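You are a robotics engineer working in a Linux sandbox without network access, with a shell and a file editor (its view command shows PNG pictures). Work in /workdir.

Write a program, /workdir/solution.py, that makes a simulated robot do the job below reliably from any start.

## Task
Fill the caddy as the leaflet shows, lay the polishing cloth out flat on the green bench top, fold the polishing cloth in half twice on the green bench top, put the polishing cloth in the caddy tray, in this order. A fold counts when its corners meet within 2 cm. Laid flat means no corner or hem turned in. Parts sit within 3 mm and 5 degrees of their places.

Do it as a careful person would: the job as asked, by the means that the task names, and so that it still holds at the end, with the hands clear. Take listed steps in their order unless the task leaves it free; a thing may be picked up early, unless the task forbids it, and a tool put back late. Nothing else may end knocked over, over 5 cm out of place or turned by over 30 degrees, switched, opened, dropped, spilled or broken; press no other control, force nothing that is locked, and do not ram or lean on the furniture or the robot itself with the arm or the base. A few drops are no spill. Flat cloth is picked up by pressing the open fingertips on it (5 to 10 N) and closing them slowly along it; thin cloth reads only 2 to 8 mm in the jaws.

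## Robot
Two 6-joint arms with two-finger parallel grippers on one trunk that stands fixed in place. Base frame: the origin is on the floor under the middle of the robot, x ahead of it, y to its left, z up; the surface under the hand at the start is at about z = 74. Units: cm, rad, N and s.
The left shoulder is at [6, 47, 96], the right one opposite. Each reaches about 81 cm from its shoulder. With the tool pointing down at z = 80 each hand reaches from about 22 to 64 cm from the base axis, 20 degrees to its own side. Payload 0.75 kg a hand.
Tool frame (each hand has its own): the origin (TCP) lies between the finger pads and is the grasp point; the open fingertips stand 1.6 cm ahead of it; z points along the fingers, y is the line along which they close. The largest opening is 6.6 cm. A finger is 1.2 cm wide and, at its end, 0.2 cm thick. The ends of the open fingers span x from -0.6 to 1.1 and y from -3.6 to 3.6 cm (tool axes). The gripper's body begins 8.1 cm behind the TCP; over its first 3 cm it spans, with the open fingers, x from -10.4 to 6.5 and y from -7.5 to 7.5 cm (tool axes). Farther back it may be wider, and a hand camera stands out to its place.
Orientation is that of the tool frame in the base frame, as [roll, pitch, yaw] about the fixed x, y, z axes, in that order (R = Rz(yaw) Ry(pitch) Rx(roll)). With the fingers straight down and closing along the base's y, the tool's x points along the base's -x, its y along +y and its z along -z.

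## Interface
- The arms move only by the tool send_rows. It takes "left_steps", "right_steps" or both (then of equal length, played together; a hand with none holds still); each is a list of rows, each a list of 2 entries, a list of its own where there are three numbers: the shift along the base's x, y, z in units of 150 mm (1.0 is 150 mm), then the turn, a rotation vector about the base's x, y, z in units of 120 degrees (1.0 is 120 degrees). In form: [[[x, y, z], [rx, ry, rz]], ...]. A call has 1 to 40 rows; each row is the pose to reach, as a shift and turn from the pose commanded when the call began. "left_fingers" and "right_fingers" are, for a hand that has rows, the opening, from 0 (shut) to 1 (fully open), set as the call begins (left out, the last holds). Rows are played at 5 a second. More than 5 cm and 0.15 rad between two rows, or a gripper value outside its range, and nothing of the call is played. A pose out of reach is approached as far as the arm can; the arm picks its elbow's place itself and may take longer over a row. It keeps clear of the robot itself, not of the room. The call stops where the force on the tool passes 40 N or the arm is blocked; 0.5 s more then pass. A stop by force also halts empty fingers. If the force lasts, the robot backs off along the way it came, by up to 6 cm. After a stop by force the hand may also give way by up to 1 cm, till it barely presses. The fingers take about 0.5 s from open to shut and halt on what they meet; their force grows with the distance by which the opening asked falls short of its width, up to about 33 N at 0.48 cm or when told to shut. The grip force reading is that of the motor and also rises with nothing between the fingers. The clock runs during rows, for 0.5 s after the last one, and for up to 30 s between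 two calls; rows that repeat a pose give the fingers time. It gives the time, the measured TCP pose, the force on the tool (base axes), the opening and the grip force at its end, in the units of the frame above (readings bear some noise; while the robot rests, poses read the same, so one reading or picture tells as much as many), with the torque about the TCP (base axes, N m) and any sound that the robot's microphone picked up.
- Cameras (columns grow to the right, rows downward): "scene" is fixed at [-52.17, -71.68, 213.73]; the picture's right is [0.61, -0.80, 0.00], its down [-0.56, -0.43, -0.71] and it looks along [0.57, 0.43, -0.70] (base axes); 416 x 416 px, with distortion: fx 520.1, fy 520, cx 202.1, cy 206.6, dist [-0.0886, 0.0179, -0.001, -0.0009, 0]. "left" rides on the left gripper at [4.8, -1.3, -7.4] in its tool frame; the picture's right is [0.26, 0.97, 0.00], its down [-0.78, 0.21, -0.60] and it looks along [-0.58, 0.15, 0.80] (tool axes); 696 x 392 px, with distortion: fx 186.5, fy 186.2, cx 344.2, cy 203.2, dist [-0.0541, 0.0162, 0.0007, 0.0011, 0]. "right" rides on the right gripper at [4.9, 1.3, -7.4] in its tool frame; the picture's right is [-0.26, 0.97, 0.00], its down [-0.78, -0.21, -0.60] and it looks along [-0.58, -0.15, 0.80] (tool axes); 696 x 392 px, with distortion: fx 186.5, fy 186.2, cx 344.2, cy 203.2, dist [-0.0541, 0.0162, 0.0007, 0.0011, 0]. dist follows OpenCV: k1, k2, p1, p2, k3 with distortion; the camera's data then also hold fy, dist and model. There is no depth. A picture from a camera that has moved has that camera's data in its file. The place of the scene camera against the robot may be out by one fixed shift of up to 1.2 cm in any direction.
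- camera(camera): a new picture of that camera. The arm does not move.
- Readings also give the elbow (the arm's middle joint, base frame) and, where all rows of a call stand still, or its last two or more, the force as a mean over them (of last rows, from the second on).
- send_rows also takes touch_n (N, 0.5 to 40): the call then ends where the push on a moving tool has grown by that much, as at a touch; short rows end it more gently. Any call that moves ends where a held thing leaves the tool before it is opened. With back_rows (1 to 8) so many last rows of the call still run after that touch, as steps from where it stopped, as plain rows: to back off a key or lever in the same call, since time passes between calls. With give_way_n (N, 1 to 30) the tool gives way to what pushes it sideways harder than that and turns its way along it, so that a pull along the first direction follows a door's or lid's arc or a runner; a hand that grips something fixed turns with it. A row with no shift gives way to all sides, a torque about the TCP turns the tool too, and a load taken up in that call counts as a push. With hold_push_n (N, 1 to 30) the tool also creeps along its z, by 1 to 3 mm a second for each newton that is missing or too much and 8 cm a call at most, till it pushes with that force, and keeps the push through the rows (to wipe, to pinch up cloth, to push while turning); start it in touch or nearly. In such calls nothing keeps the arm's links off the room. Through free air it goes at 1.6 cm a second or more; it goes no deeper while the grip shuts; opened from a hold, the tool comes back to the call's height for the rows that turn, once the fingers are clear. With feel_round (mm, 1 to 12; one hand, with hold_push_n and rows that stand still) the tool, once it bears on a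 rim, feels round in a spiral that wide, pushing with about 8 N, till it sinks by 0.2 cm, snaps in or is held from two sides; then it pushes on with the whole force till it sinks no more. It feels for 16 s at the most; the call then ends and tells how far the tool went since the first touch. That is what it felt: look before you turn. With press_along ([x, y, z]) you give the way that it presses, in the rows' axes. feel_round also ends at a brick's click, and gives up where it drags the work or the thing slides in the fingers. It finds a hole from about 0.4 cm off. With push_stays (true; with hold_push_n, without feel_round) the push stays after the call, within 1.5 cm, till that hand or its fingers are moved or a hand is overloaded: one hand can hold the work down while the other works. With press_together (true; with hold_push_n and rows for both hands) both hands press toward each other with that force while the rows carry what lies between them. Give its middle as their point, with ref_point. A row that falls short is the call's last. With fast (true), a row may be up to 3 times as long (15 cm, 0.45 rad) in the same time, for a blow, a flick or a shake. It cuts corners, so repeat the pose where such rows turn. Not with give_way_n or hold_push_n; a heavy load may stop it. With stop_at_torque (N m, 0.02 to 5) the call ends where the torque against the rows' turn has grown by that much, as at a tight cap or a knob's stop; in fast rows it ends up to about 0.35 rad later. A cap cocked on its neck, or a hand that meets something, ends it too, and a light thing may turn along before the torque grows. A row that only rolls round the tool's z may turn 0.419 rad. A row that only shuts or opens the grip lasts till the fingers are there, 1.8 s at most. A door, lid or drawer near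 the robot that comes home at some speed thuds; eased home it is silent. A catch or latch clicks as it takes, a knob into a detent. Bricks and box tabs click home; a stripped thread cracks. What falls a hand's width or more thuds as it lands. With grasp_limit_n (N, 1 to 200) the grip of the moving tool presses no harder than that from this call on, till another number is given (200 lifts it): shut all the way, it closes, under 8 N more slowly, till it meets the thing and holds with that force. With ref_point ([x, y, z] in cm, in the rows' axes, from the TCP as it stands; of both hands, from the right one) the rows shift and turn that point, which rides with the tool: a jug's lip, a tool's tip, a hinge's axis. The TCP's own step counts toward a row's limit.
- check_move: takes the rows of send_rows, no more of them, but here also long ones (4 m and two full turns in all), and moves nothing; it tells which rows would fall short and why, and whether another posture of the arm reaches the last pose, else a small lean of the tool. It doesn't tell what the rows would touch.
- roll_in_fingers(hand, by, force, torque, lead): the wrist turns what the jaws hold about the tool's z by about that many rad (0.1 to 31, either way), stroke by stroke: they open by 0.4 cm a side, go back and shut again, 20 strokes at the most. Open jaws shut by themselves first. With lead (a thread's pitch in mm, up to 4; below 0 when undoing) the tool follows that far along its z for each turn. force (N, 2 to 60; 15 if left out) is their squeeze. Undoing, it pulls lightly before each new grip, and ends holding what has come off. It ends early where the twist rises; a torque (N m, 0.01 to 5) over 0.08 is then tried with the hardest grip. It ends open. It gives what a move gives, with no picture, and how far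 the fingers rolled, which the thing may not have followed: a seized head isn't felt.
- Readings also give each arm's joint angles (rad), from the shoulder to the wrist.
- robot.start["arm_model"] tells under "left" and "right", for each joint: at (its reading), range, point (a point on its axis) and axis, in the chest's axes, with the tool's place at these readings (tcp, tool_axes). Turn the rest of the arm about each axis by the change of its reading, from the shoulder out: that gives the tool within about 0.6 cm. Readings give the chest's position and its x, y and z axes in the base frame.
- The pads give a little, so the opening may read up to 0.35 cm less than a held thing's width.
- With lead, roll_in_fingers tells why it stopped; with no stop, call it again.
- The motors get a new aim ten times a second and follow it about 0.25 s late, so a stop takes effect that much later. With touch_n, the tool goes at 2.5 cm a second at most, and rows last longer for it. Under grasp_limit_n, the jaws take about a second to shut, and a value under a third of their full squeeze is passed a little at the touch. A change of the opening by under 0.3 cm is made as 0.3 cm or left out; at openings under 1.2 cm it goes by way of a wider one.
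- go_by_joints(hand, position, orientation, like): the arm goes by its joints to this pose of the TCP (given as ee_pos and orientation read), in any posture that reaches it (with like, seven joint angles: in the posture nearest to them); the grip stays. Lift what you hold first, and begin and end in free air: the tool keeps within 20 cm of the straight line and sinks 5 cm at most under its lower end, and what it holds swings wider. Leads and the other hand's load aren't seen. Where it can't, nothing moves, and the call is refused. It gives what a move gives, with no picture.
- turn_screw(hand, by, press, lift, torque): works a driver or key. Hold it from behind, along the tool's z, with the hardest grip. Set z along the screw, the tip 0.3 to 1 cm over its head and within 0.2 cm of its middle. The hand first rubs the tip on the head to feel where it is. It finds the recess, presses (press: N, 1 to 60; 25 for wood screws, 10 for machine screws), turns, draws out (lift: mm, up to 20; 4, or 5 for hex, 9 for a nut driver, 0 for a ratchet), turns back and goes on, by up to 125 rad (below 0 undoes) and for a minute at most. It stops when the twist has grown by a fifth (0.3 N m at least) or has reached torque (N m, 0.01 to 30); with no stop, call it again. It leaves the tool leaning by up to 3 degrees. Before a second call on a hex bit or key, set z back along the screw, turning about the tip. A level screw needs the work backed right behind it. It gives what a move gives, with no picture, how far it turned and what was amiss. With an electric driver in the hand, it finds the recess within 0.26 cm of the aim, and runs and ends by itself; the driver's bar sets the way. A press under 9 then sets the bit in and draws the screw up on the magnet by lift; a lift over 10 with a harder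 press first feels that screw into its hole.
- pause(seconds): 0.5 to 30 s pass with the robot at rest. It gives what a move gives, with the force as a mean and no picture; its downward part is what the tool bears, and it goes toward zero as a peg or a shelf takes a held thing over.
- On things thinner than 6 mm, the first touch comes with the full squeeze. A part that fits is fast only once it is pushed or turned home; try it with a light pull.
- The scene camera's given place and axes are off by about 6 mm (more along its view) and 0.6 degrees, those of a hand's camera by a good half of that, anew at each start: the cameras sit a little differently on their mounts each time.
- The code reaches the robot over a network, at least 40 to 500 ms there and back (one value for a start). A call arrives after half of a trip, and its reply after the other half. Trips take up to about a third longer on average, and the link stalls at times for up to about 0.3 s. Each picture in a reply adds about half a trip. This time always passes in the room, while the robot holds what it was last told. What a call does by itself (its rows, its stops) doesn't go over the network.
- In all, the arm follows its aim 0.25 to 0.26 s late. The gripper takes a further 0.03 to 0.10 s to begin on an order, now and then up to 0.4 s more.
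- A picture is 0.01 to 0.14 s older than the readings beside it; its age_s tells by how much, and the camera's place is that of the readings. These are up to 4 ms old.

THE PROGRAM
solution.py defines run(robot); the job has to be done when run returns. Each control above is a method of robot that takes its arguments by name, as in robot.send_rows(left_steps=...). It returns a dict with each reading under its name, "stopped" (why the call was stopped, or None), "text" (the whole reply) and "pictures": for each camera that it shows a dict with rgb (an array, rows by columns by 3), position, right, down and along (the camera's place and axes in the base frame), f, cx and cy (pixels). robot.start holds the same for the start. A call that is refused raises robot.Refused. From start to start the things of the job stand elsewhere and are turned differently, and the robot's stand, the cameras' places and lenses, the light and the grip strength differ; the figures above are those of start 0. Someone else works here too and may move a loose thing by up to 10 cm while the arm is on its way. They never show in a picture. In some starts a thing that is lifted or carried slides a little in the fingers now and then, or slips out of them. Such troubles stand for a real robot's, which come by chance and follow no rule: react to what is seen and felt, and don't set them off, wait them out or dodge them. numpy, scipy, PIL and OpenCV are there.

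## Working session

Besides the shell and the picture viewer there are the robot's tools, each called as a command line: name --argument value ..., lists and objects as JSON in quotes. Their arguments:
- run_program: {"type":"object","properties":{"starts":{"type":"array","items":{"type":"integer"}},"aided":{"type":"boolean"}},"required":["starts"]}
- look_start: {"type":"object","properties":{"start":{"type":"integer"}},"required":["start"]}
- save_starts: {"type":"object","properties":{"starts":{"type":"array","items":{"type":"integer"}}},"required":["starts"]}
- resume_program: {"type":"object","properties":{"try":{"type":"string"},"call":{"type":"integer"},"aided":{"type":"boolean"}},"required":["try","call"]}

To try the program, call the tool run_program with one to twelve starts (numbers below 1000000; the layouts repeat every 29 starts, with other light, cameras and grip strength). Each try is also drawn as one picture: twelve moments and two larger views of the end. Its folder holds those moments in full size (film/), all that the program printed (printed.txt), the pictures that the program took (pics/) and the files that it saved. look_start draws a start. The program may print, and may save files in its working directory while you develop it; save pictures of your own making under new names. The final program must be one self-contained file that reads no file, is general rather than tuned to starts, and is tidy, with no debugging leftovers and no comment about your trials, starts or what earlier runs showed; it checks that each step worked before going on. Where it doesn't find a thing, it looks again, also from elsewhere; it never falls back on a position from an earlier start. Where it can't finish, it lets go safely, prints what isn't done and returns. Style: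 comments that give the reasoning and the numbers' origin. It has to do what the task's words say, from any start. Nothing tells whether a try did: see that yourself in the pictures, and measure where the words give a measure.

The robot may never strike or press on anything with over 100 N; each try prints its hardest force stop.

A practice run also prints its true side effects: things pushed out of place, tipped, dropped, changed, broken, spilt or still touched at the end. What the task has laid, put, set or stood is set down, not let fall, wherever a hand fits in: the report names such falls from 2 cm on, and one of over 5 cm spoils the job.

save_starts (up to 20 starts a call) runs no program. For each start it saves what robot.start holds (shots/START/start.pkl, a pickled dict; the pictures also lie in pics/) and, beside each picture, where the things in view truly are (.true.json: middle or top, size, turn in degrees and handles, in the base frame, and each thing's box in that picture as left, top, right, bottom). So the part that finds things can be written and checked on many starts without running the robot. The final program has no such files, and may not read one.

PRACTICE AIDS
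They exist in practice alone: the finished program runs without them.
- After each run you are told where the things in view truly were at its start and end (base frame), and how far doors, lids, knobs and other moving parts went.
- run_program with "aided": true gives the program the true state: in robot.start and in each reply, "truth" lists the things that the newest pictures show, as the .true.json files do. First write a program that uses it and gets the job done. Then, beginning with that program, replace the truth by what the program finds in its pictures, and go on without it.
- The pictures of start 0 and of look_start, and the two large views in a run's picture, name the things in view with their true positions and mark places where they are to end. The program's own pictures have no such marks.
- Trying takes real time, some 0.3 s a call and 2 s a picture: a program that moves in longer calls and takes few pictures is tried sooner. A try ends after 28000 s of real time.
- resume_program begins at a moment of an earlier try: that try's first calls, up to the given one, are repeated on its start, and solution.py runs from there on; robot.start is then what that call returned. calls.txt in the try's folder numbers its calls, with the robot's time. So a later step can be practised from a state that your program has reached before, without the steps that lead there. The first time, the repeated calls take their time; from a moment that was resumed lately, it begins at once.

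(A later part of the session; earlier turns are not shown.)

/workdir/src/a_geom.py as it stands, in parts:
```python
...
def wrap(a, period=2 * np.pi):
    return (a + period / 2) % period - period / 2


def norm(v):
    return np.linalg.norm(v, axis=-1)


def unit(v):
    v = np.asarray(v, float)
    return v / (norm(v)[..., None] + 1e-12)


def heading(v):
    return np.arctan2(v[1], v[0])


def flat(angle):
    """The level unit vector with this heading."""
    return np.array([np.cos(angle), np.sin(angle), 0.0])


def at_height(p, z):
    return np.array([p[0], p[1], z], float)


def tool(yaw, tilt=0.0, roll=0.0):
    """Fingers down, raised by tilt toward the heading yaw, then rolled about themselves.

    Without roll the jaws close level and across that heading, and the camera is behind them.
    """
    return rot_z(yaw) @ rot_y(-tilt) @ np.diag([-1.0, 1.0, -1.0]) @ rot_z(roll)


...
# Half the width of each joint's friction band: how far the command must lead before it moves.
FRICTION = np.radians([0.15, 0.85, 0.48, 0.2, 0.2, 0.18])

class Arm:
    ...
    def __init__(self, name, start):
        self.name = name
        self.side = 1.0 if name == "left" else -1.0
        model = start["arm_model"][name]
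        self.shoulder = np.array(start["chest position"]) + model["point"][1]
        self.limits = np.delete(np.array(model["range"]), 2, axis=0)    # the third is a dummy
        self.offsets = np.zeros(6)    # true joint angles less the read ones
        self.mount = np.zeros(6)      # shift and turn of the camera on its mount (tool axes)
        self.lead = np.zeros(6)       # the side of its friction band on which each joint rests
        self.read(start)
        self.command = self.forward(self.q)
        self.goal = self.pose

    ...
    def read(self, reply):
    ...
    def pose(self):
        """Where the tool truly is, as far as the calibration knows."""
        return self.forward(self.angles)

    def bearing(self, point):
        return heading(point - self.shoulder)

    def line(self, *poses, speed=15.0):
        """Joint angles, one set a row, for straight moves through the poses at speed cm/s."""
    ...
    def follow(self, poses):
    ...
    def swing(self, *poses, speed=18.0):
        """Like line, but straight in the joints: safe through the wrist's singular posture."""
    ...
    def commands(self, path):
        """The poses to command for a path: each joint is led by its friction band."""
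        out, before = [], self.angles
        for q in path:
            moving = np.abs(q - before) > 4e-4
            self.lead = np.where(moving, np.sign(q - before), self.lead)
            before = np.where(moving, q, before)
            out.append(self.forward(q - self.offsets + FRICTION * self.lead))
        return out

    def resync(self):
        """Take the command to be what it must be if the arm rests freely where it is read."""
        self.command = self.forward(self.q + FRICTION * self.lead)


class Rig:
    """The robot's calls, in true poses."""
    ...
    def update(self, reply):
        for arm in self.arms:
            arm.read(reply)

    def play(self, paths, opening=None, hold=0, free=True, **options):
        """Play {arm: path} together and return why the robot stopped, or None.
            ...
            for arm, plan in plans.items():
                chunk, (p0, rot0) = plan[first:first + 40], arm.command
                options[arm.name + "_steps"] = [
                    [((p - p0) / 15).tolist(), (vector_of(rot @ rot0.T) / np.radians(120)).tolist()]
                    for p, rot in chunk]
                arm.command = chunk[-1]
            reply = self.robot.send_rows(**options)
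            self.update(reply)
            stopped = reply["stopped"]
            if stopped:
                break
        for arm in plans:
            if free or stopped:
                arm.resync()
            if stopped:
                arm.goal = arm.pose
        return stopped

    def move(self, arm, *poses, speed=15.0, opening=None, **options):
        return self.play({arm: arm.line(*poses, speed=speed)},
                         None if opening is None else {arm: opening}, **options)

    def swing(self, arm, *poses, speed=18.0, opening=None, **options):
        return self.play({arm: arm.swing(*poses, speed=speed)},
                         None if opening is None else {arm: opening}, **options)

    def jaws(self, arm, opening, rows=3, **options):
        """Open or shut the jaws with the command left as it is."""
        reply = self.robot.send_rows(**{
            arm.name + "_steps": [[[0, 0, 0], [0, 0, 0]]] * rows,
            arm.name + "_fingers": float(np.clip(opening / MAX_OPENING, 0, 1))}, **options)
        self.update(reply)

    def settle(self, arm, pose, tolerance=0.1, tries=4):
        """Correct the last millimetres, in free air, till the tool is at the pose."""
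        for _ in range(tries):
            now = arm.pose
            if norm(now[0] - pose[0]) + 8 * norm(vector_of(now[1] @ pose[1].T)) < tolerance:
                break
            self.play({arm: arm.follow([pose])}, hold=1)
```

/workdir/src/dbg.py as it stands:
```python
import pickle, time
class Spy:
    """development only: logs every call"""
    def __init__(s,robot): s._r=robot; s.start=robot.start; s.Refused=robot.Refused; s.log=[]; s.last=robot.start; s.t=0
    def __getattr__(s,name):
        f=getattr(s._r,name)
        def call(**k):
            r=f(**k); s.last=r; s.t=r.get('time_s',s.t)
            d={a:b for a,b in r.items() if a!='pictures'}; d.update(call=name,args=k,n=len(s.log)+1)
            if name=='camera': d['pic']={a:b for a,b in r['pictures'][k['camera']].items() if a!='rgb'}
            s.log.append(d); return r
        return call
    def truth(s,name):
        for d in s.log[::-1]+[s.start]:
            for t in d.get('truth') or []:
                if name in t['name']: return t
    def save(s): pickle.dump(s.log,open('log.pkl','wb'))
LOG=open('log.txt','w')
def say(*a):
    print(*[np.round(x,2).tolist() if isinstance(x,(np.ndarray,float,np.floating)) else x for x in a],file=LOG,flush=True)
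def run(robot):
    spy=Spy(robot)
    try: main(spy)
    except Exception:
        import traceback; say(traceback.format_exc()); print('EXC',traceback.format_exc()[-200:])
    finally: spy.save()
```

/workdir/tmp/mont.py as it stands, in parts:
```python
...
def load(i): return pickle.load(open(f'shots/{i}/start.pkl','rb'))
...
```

View /workdir/tmp/v.png

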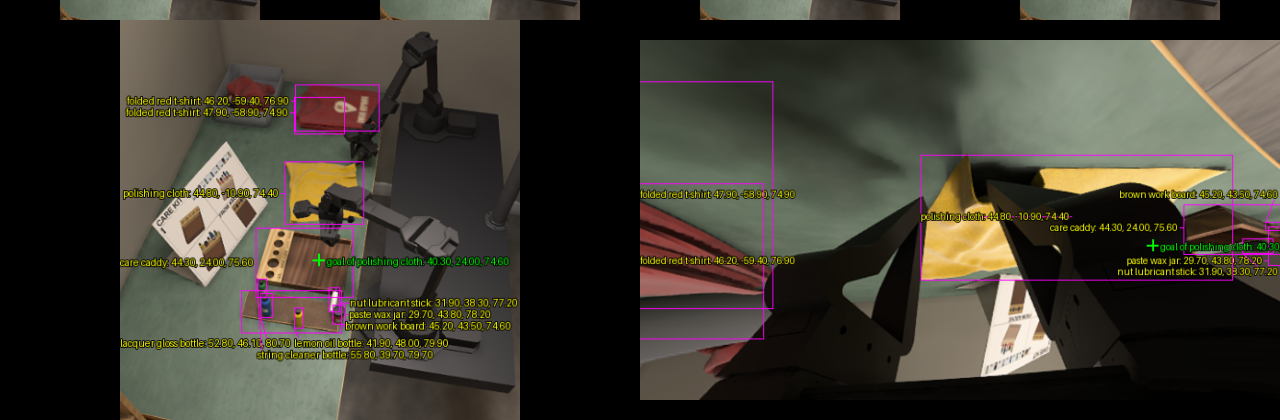

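```bash
cd /workdir; python3 - <<'E'
import pickle
L=pickle.load(open('runs/006_start4/log.pkl','rb'))
for d in L[49:]:
    if d['call']!='camera': print(d['n'],d['time_s'],d['stopped'],d['left_ee_pos'],d['right_ee_pos'],d['right_force'],d['right_gripper_width'],d['right_elbow'],d['right_joint angles'],len(d['args'].get('right_steps',[])), d['text'][:d['text'].find('time_s')])
for st in (3,6,7):
  L=pickle.load(open(f'runs/006_start{st}/log.pkl','rb'))
  print(st,[(d['n'],d['time_s'],d['right_gripper_width'],d['right_grip_force'],d['left_gripper_width'],d['left_grip_force'],d['stopped']) for d in L if d['call']!='camera' and d['n'] in(6,7,8,9,22,23,25)])
E
```

```text
50 73.5 None [28.87, -0.63, 77.21] [35.11, -25.37, 77.11] [0.6, 1.5, 1.2] 0.15 [18.31, -37.89, 122.52] [0.641, 0.328, 0.0, 2.377, -0.098, 0.01, 0.098] 11 
52 75.6 None [28.98, -0.66, 77.24] [35.07, -25.4, 77.08] [0.5, 0.4, 1.1] 0.15 [18.3, -37.81, 122.5] [0.641, 0.33, 0.0, 2.377, -0.098, 0.01, 0.098] 0 
53 77.1 None [28.97, -0.66, 77.23] [35.0, -25.43, 77.03] [0.1, 0.5, 1.4] 3.96 [18.3, -37.81, 122.5] [0.641, 0.33, 0.0, 2.377, -0.098, 0.012, 0.098] 3 
54 78.4 None [26.76, 1.29, 79.2] [33.69, -26.51, 78.58] [4.0, 2.6, -5.0] 3.96 [16.41, -39.3, 123.69] [0.635, 0.241, 0.0, 2.461, -0.126, -0.014, 0.122] 8 
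55 81.7 None [34.63, 29.86, 99.97] [33.66, -26.54, 78.59] [3.4, 3.1, -4.5] 3.96 [16.41, -39.3, 123.69] [0.635, 0.241, 0.0, 2.463, -0.127, -0.012, 0.122] 0 
3 [(6, 9.3, 6.59, 0.0, 6.59, 0.0, None), (7, 15.6, 0.73, 4.9, 6.59, 0.1, None), (8, 18.2, 0.28, 33.3, 6.59, 0.0, None), (9, 22.8, 0.28, 33.1, 6.59, 0.0, None), (23, 40.0, 0.28, 33.5, 0.17, 33.5, None), (25, 42.2, 0.28, 33.3, 0.17, 33.4, None)]
6 [(6, 9.8, 6.59, 0.0, 6.59, 0.0, None), (7, 13.0, 0.86, 33.1, 6.59, 0.1, None), (8, 15.9, 0.74, 28.3, 6.59, 0.0, None), (9, 20.7, 0.72, 28.9, 6.59, 0.0, None), (23, 46.9, 0.72, 28.0, 0.77, 4.4, None), (25, 49.8, 0.69, 27.4, 0.18, 29.0, None)]
7 [(6, 9.2, 6.59, 0.1, 6.59, 0.1, None), (7, 12.2, 0.35, 28.6, 6.59, 0.1, None), (8, 14.8, 0.35, 28.3, 6.59, 0.0, None), (9, 19.3, 0.35, 28.8, 6.59, 0.1, None), (23, 39.7, 0.35, 28.3, 0.0, 26.1, None), (25, 42.2, 0.35, 27.7, 0.0, 26.1, None)]
```

```bash
cd /workdir; python3 - <<'E'
import pickle,numpy as np
L=pickle.load(open('runs/006_start4/log.pkl','rb'))
d=L[53]; print(d['text']); print([k for k in d if not k.startswith(('left','right'))]); print(np.array(d['args']['right_steps']).round(2).reshape(-1,6))
E
sed -n 50,58p runs/006_start4/calls.txt
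```

```text
time_s: 78.4
left_ee_pos: [26.76, 1.29, 79.2]
left_orientation: [3.131, 0.431, 2.007]
left_force: [2.3, -7.6, -4.6]
left_wrist_torque: [0.07, -0.04, -0.03]
left_gripper_width: 3.96
left_grip_force: 0.0
left_joint angles: [1.152, 0.545, 0.0, 1.812, -0.051, 0.354, 0.061]
left_elbow: [14.4, 28.1, 118.6]
right_ee_pos: [33.69, -26.51, 78.58]
right_orientation: [3.141, 0.454, -2.501]
right_force: [4.0, 2.6, -5.0]
right_wrist_torque: [0.05, -0.01, -0.03]
right_gripper_width: 3.96
right_grip_force: 0.0
right_joint angles: [0.635, 0.241, 0.0, 2.461, -0.126, -0.014, 0.122]
right_elbow: [16.41, -39.3, 123.69]
right hand out of reach, approached as far as the arm can: row 2 (row 2: the arm can't take that pose from this posture; short by 1.1 cm and 0.0 rad)
left joints allow a turn about the tool's z of: [3.142, -2.967]
right joints allow a turn about the tool's z of: [3.491, -6.109]
chest position: [-0.0, -0.0, 96.0]
chest axes: [[1.0, 0.0, 0.0], [0.0, 1.0, 0.0], [0.0, 0.0, 1.0]]
['stopped', 'text', 'time_s', 'chest position', 'chest axes', 'truth', 'call', 'args', 'n']
[[-0.01 -0.02  0.1   0.01 -0.02 -0.  ]
 [-0.09 -0.12  0.2   0.01 -0.01 -0.  ]
 [-0.09 -0.17  0.37  0.01 -0.01 -0.  ]
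 [-0.05 -0.2   0.57  0.02 -0.02 -0.  ]
 [-0.05 -0.25  0.74  0.01 -0.02  0.  ]
 [-0.06 -0.3   0.92  0.01 -0.02  0.  ]
 [-0.06 -0.34  1.03  0.01 -0.02  0.  ]
 [-0.06 -0.36  1.09  0.01 -0.02  0.  ]]
50 73.5 s send_rows
51 73.6 s camera
52 75.6 s send_rows
53 77.1 s send_rows
54 78.4 s send_rows
55 81.7 s send_rows
```

```bash
cd /workdir
python3 - <<'E'
import re
p='/workdir/src/a_geom.py'; s=open(p).read()
s=s.replace('''            stopped = reply["stopped"]
''','''            stopped = reply["stopped"] or ("out of reach" if "out of reach" in reply["text"] else None)
''')
s=s.replace('''        self.lead = np.zeros(6) ''','''        self.friction = FRICTION.copy()
        self.lead = np.zeros(6) ''')
s=s.replace('q - self.offsets + FRICTION * self.lead','q - self.offsets + self.friction * self.lead').replace('self.q + FRICTION * self.lead','self.q + self.friction * self.lead')
s=s.replace('''            self.play({arm: arm.follow([pose])}, hold=1)
''','''            before, aim, lead = arm.angles, arm.follow([pose])[0], arm.lead
            aim = np.where(np.abs(aim - before) > 0.001, aim, before)
            if self.play({arm: [aim]}, hold=1):
                break
            # A joint that turned round and went too far has less friction than was thought.
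            over = (arm.angles - aim) * arm.lead * (arm.lead == -lead)
            arm.friction = np.clip(arm.friction - 0.3 * over, 0.2 * FRICTION, 1.4 * FRICTION)
            arm.resync()
        arm.goal = pose
''')
s=s.replace('[0.15, 0.85, 0.48, 0.2, 0.2, 0.18]','[0.11, 0.8, 0.42, 0.15, 0.15, 0.12]')
open(p,'w').write(s)
p='/workdir/src/dbg.py'; s=open(p).read()
s=s.replace("s.start=robot.start;","s.start=dict(robot.start); s.start.setdefault('arm_model',MODEL); s.start.setdefault('chest position',[0,0,96]);")
s=s.replace("class Spy:","""RANGE=[[-3.05433,3.05433],[-1.81514,1.22173],[0,0],[0.03491,3.10669],[-3.05433,3.05433],[-1.8326,2.19911],[-3.05433,3.05433]]
MODEL={'left':{'point':[0,[6,47,0]],'range':RANGE},'right':{'point':[0,[6,-47,0]],'range':RANGE}}
class Spy:""")
open(p,'w').write(s)
E
cat > tmp/e5.py <<'E'
D=np.radians
def main(robot):
    g=Rig(robot); L,R=g.left,g.right; cy=24
    def T(tag=''):
        t=robot.truth('polishing'); C=np.array(t['own_corners']); say('   ',len(robot.log),robot.t,tag,t['own_corners'],'sides',norm(C-np.roll(C,1,0)),t['lies_open'],t['top_z']); return C
    def cam(c): robot.camera(camera=c)
    u=flat(D(97))
    def poses(mid,half,tl,tr,rr=0): 
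        mid=np.array(mid,float); a=mid+u*half; b=mid-u*half
        return {L:(a,tool(L.bearing(a),D(tl))),R:(b,tool(R.bearing(b),D(tr),D(rr)))}
    def both(*ps,speed=12,**k):
        s=g.play({a:a.swing(*[p[a] for p in ps],speed=speed) for a in g.arms},**k); say('both',L.pose[0],R.pose[0],L.width,R.width,L.force,R.force,s)
    both(poses([50,cy-33,106],12.5,70,45,-30))
    for half in (13,13.5,14,14.5,15):
        both(poses([50,cy-33,106],half,70,45,-30),free=False); T(half)
        if (R.force-L.force)@u>14: break
    half-=.5
    both(poses([61,cy-32,104],half,75,50,-30),hold=3); T()
    both(poses([56,cy-32.5,97],half,60,35,-40),poses([42,cy-34,84],half,30,5,-50),poses([34,cy-35,77.5],half,10,0,-50),poses([30.5,cy-35.5,76.5],half,5,0,-50),speed=10); T('laid')
    cam('left');cam('right')
    g.play({a:[a.angles]*3 for a in g.arms},opening={L:3,R:3}); T('open')
    g.play({a:a.line((a.goal[0]+[-1,1.5*a.side,1],a.goal[1]),(a.goal[0]+[-1,3*a.side,12],a.goal[1])) for a in g.arms}); T('up')
    g.swing(L,(np.array([35,30,100.]),tool(0)))
    def look():
        m=T('look').mean(0); p=np.array([m[0]-6,m[1]-8,102.]); g.swing(R,(p,tool(R.bearing(p),D(-15))),opening=0); cam('right')
    look()
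    def pinch(p,d,w,push,name):
        yaw=heading(d)+np.pi/2; yaw=R.bearing(p)+wrap(yaw-R.bearing(p),np.pi); Rt=tool(yaw)
        g.swing(R,(at_height(p,84),Rt),opening=w); g.move(R,(at_height(p,77),Rt)); g.settle(R,(at_height(p,76.8),Rt),.2,2)
        z=[[[0,0,0],[0,0,0]]]
        g.update(robot.send_rows(right_steps=z*6,hold_push_n=push)); say(name,'pressed',R.pose[0],R.force); cam('right')
        g.update(robot.send_rows(right_steps=z*6,hold_push_n=push,right_fingers=0)); say(name,'closed',robot.t,R.pose[0],R.force,R.width,R.grip)
        R.lead=np.zeros(6); R.resync(); R.goal=R.pose; cam('right')
        g.move(R,(at_height(p,81),Rt),speed=8); say(name,'lifted',R.width,R.grip); T(name); cam('right')
        g.move(R,(at_height(p,76.4),Rt),speed=8); g.jaws(R,w); g.move(R,(at_height(p,85),Rt)); T('released'); cam('right')
    for k,(name,w) in enumerate([('edge',4.5),('diag',5),('on',5),('side',4.5)]):
        C=T(); i=0; c=C[i]; e1=unit((C[1]-c)*[1,1,0]); e2=unit((C[3]-c)*[1,1,0]); dg=unit(e1+e2)
        if name=='edge': pinch(c+e1*2.2+e2*(w/2-.8),e2,w,6,name)
        if name=='diag': pinch(c+dg*(w/2-.3),dg,w,6,name)
        if name=='on': pinch(c+e1*2.2+e2*(w/2+.7),e2,w,6,name)
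        if name=='side': pinch(c+e1*(w/2+.7)+e2*1.5,e1,w,6,name)
    look()
E
cat src/a_geom.py src/dbg.py tmp/e5.py > solution.py
```

```text
(no output)
```

resume_program --try "006_start4" --call 46 --aided true

```text
start 4: the program ran to its end; ended at 172 s after 71 calls; force stops 0; side effects: none; picture: runs/007_start4/film.png
truly, at the start (base frame, cm): lemon oil bottle middle [41.9, 48.0, 79.9], turned 49.0 degrees; paste wax jar middle [29.7, 43.8, 78.2], turned -108.0 degrees; nut lubricant stick middle [31.9, 38.3, 77.2], turned 3.0 degrees; lacquer gloss bottle middle [52.8, 46.1, 80.7], turned 122.0 degrees; string cleaner bottle middle [55.8, 39.7, 79.7], turned 176.0 degrees; polishing cloth middle [42.6, -28.1, 75.9], its own corners [[35.7, -21.2, 74.1], [33.5, -29.8, 75.4], [43.4, -25.6, 79.2], [47.2, -18.1, 74.1]], 21% lying open; green bench top top [64.8, 3.5, 74.0], turned 90.0 degrees; caddy tray top [40.3, 24.0, 74.6], turned -90.0 degrees; care caddy middle [44.3, 24.0, 75.6], turned -90.0 degrees; brown work board middle [45.2, 43.5, 74.6], turned -89.0 degrees
truly, at the end (base frame, cm): lemon oil bottle middle [41.9, 48.0, 79.9], turned 49.0 degrees; paste wax jar middle [29.7, 43.8, 78.2], turned -108.0 degrees; nut lubricant stick middle [31.9, 38.3, 77.2], turned 3.0 degrees; lacquer gloss bottle middle [52.8, 46.1, 80.7], turned 122.0 degrees; string cleaner bottle middle [55.8, 39.7, 79.7], turned 176.0 degrees; polishing cloth middle [39.8, -14.5, 74.2], its own corners [[24.8, -28.9, 74.1], [22.9, -1.0, 74.6], [54.3, 2.6, 74.1], [55.9, -29.2, 74.1]], 95% lying open; green bench top top [64.8, 3.5, 74.0], turned 90.0 degrees; caddy tray top [40.3, 24.0, 74.6], turned -90.0 degrees; care caddy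 middle [44.3, 24.0, 75.6], turned -90.0 degrees; brown work board middle [45.2, 43.5, 74.6], turned -89.0 degrees
```

```bash
cd /workdir; ls runs | tail -1; cat runs/007*/log.txt
```

```text
007_start4
both [48.3, 3.62, 106.56] [51.46, -21.46, 106.78] 0.06 0.15 [0.4, -0.1, 3.1] [-6.2, -3.1, -2.8] None
both [48.46, 3.97, 105.93] [51.6, -22.13, 105.91] 0.06 0.15 [1.4, 0.1, 2.9] [-1.3, -1.7, 1.9] None
    2 68.5 13 [[50.5, -23.4, 106.2], [47.7, 4.5, 106.2], [51.1, 6.8, 78.5], [56.1, -23.5, 77.4]] sides [29.34, 28.04, 28.0, 30.73] 0.18 107.8
both [48.36, 4.36, 106.04] [51.61, -22.6, 106.14] 0.06 0.15 [7.6, -6.2, -1.3] [7.0, 4.1, 0.7] None
    3 69.6 13.5 [[50.5, -23.8, 106.4], [47.6, 4.9, 106.3], [51.0, 6.7, 78.5], [55.9, -23.8, 77.6]] sides [29.3, 28.85, 28.06, 30.9] 0.18 108.0
both [48.22, 4.9, 105.82] [51.54, -23.17, 106.02] 0.06 0.15 [6.6, -6.0, 0.8] [7.5, 3.8, 0.7] None
    4 70.7 14 [[50.4, -24.4, 106.3], [47.5, 5.5, 106.1], [51.0, 6.7, 78.2], [55.6, -24.0, 77.4]] sides [29.37, 30.04, 28.14, 31.05] 0.16 107.9
both [48.24, 5.45, 105.87] [51.65, -23.47, 105.89] 0.06 0.15 [6.5, -6.4, -1.4] [-6.1, -2.9, -3.2] None
    5 71.8 14.5 [[50.7, -24.4, 106.2], [47.4, 5.9, 106.2], [51.0, 7.1, 78.3], [55.2, -23.6, 77.2]] sides [29.36, 30.48, 28.16, 31.01] 0.14 107.6
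both [48.16, 5.97, 105.89] [51.66, -23.97, 106.08] 0.06 0.15 [6.3, -6.9, -0.9] [7.7, 4.3, 1.7] None
    6 73.0 15 [[50.7, -24.6, 106.4], [47.5, 6.1, 106.7], [51.4, 6.8, 78.2], [54.8, -24.1, 77.4]] sides [29.29, 30.87, 28.77, 31.1] 0.12 107.7
both [59.22, 6.47, 103.79] [62.8, -22.51, 103.65] 0.06 0.15 [-6.3, 3.0, 0.4] [-7.9, -3.8, -1.6] None
    7 75.7  [[61.7, -23.2, 103.9], [58.7, 6.5, 104.6], [61.9, 7.7, 76.2], [66.0, -22.9, 75.2]] sides [29.02, 29.86, 28.6, 30.89] 0.17 105.6
both [28.51, 3.47, 77.16] [31.89, -26.23, 77.66] 0.06 0.15 [-3.1, 7.6, 1.7] [5.2, 3.4, -4.0] None
    8 81.0 laid [[31.8, -27.0, 78.9], [28.8, 3.6, 78.5], [57.5, 5.7, 74.1], [59.2, -26.1, 74.1]] sides [27.83, 30.75, 29.11, 31.85] 0.93 79.0
    11 83.9 open [[30.5, -25.3, 77.6], [28.1, 2.8, 77.0], [57.5, 5.7, 74.1], [59.1, -26.1, 74.1]] sides [28.82, 28.21, 29.68, 31.84] 0.97 77.6
    12 85.7 up [[27.9, -27.2, 74.1], [26.2, 3.8, 74.7], [57.5, 5.7, 74.1], [59.1, -26.1, 74.1]] sides [31.22, 31.05, 31.36, 31.84] 0.99 74.9
    13 88.8 look [[27.9, -27.2, 74.1], [26.2, 3.8, 74.7], [57.5, 5.7, 74.1], [59.1, -26.1, 74.1]] sides [31.22, 31.05, 31.36, 31.84] 0.99 74.9
    15 91.5  [[27.9, -27.2, 74.1], [26.2, 3.8, 74.7], [57.5, 5.7, 74.1], [59.1, -26.1, 74.1]] sides [31.22, 31.05, 31.36, 31.84] 0.99 74.9
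edge pressed [29.52, -24.64, 76.27] [0.3, -0.6, 2.4]
edge closed 102.3 [29.48, -24.67, 75.77] [-3.2, -3.5, 13.8] 0.0 22.6
edge lifted 0.0 22.9
    24 104.3 edge [[27.9, -27.2, 74.1], [26.2, 3.8, 74.7], [57.5, 5.7, 74.1], [59.1, -26.1, 74.1]] sides [31.22, 31.05, 31.36, 31.84] 0.99 74.9
    28 109.4 released [[27.9, -27.2, 74.1], [26.2, 3.8, 74.7], [57.5, 5.7, 74.1], [59.1, -26.1, 74.1]] sides [31.22, 31.05, 31.36, 31.84] 0.99 74.9
    29 109.4  [[27.9, -27.2, 74.1], [26.2, 3.8, 74.7], [57.5, 5.7, 74.1], [59.1, -26.1, 74.1]] sides [31.22, 31.05, 31.36, 31.84] 0.99 74.9
diag pressed [29.35, -25.54, 75.76] [-1.5, -2.4, 11.0]
diag closed 122.3 [29.42, -25.45, 75.76] [0.5, -0.7, 9.1] 0.21 28.7
diag lifted 0.21 28.8
    37 124.3 diag [[28.8, -25.7, 79.9], [24.2, 0.9, 74.6], [55.6, 3.5, 74.1], [56.9, -28.1, 74.1]] sides [28.79, 27.51, 31.51, 31.63] 0.95 81.1
    41 129.6 released [[25.9, -28.8, 74.3], [24.2, 0.9, 74.6], [55.6, 3.5, 74.1], [56.9, -28.1, 74.1]] sides [31.01, 29.75, 31.51, 31.63] 0.98 75.4
    42 129.6  [[25.9, -28.8, 74.3], [24.2, 0.9, 74.6], [55.6, 3.5, 74.1], [56.9, -28.1, 74.1]] sides [31.01, 29.75, 31.51, 31.63] 0.98 75.4
on pressed [29.38, -26.17, 76.37] [-1.9, -2.9, 2.1]
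on closed 143.0 [29.42, -26.19, 75.74] [-7.1, -7.6, 20.1] 0.0 21.1
on lifted 0.0 20.6
    51 144.9 on [[26.0, -29.2, 74.1], [24.2, 0.9, 74.6], [55.6, 3.5, 74.1], [56.9, -28.1, 74.1]] sides [30.92, 30.16, 31.51, 31.63] 0.98 75.4
    55 150.2 released [[25.9, -29.3, 74.1], [24.2, 0.9, 74.6], [55.6, 3.5, 74.1], [56.9, -28.1, 74.1]] sides [31.02, 30.25, 31.51, 31.63] 0.98 75.4
    56 150.2  [[25.9, -29.3, 74.1], [24.2, 0.9, 74.6], [55.6, 3.5, 74.1], [56.9, -28.1, 74.1]] sides [31.02, 30.25, 31.51, 31.63] 0.98 75.4
side pressed [27.31, -26.18, 75.79] [-4.4, -5.9, 13.9]
side closed 161.9 [27.52, -25.87, 75.78] [-3.1, -2.4, 8.5] 0.24 27.1
side lifted 0.24 27.7
    64 163.8 side [[25.5, -27.1, 77.3], [22.9, -1.0, 74.6], [54.3, 2.6, 74.1], [55.9, -29.2, 74.1]] sides [30.64, 26.37, 31.61, 31.84] 0.94 80.4
    68 168.9 released [[24.8, -28.9, 74.1], [22.9, -1.0, 74.6], [54.3, 2.6, 74.1], [55.9, -29.2, 74.1]] sides [31.1, 27.97, 31.61, 31.84] 0.95 76.1
    69 168.9 look [[24.8, -28.9, 74.1], [22.9, -1.0, 74.6], [54.3, 2.6, 74.1], [55.9, -29.2, 74.1]] sides [31.1, 27.97, 31.61, 31.84] 0.95 76.1
```

```bash
cd /workdir && ls -la . src tmp runs
```

```text
.:
total 56
drwxr-xr-x  8 agent agent  4096 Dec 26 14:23 .
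drwxr-xr-x 22 root  root   4096 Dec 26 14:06 ..
drwxr-xr-x  2 agent agent  4096 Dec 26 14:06 pics
drwxr-xr-x 15 agent agent  4096 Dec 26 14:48 runs
drwxr-xr-x 42 agent agent  4096 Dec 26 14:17 shots
-rw-r--r--  1 agent agent 17577 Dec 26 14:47 solution.py
drwxr-xr-x  2 agent agent  4096 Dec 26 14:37 src
drwxr-xr-x  3 agent agent  4096 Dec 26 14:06 start0
drwxr-xr-x  2 agent agent  4096 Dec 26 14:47 tmp

runs:
total 60
drwxr-xr-x 15 agent agent 4096 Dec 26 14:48 .
drwxr-xr-x  8 agent agent 4096 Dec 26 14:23 ..
drwxr-xr-x  4 agent agent 4096 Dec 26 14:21 003_start0
drwxr-xr-x  4 agent agent 4096 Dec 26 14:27 004_start0
drwxr-xr-x  4 agent agent 4096 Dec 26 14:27 004_start1
drwxr-xr-x  4 agent agent 4096 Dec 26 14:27 004_start10
drwxr-xr-x  4 agent agent 4096 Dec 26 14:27 004_start4
drwxr-xr-x  4 agent agent 4096 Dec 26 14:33 005_start2
drwxr-xr-x  4 agent agent 4096 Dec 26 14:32 005_start4
drwxr-xr-x  4 agent agent 4096 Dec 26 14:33 005_start6
drwxr-xr-x  4 agent agent 4096 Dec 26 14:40 006_start3
drwxr-xr-x  4 agent agent 4096 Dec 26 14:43 006_start4
drwxr-xr-x  4 agent agent 4096 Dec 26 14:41 006_start6
drwxr-xr-x  4 agent agent 4096 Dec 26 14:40 006_start7
drwxr-xr-x  4 agent agent 4096 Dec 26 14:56 007_start4

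src:
total 40
drwxr-xr-x 2 agent agent  4096 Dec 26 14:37 .
drwxr-xr-x 8 agent agent  4096 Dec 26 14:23 ..
-rw-r--r-- 1 agent agent 13232 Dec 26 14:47 a_geom.py
-rw-r--r-- 1 agent agent  1425 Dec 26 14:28 cam.py
-rw-r--r-- 1 agent agent  1480 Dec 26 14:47 dbg.py
-rw-r--r-- 1 agent agent  2001 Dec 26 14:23 expbase.py
-rw-r--r-- 1 agent agent  1858 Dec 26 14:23 kin.py

tmp:
total 14104
drwxr-xr-x 2 agent agent    4096 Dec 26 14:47 .
drwxr-xr-x 8 agent agent    4096 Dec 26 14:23 ..
-rw-r--r-- 1 agent agent     700 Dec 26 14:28 a2.py
-rw-r--r-- 1 agent agent     334 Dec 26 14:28 a3.py
-rw-r--r-- 1 agent agent    1995 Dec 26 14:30 a4.py
-rw-r--r-- 1 agent agent     632 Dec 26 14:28 dev.py
-rw-r--r-- 1 agent agent     905 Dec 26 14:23 e2.py
-rw-r--r-- 1 agent agent    1192 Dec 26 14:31 e3.py
-rw-r--r-- 1 agent agent    2808 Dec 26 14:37 e4.py
-rw-r--r-- 1 agent agent    2865 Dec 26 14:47 e5.py
-rw-r--r-- 1 agent agent  176447 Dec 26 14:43 end.png
-rwxr-xr-x 1 agent agent     802 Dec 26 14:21 grid.py
-rw-r--r-- 1 agent agent 2677116 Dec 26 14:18 m0.png
-rw-r--r-- 1 agent agent 2543606 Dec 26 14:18 m12.png
-rw-r--r-- 1 agent agent 2753838 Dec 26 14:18 m18.png
-rw-r--r-- 1 agent agent 2801131 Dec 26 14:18 m24.png
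-rw-r--r-- 1 agent agent 2634528 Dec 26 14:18 m6.png
-rw-r--r-- 1 agent agent     492 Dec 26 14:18 mont.py
-rw-r--r-- 1 agent agent    1222 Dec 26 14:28 plot.py
-rw-r--r-- 1 agent agent  379327 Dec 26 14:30 reg0.pkl
-rw-r--r-- 1 agent agent    4394 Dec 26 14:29 reg0.py
-rw-r--r-- 1 agent agent  399651 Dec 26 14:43 v.png
```

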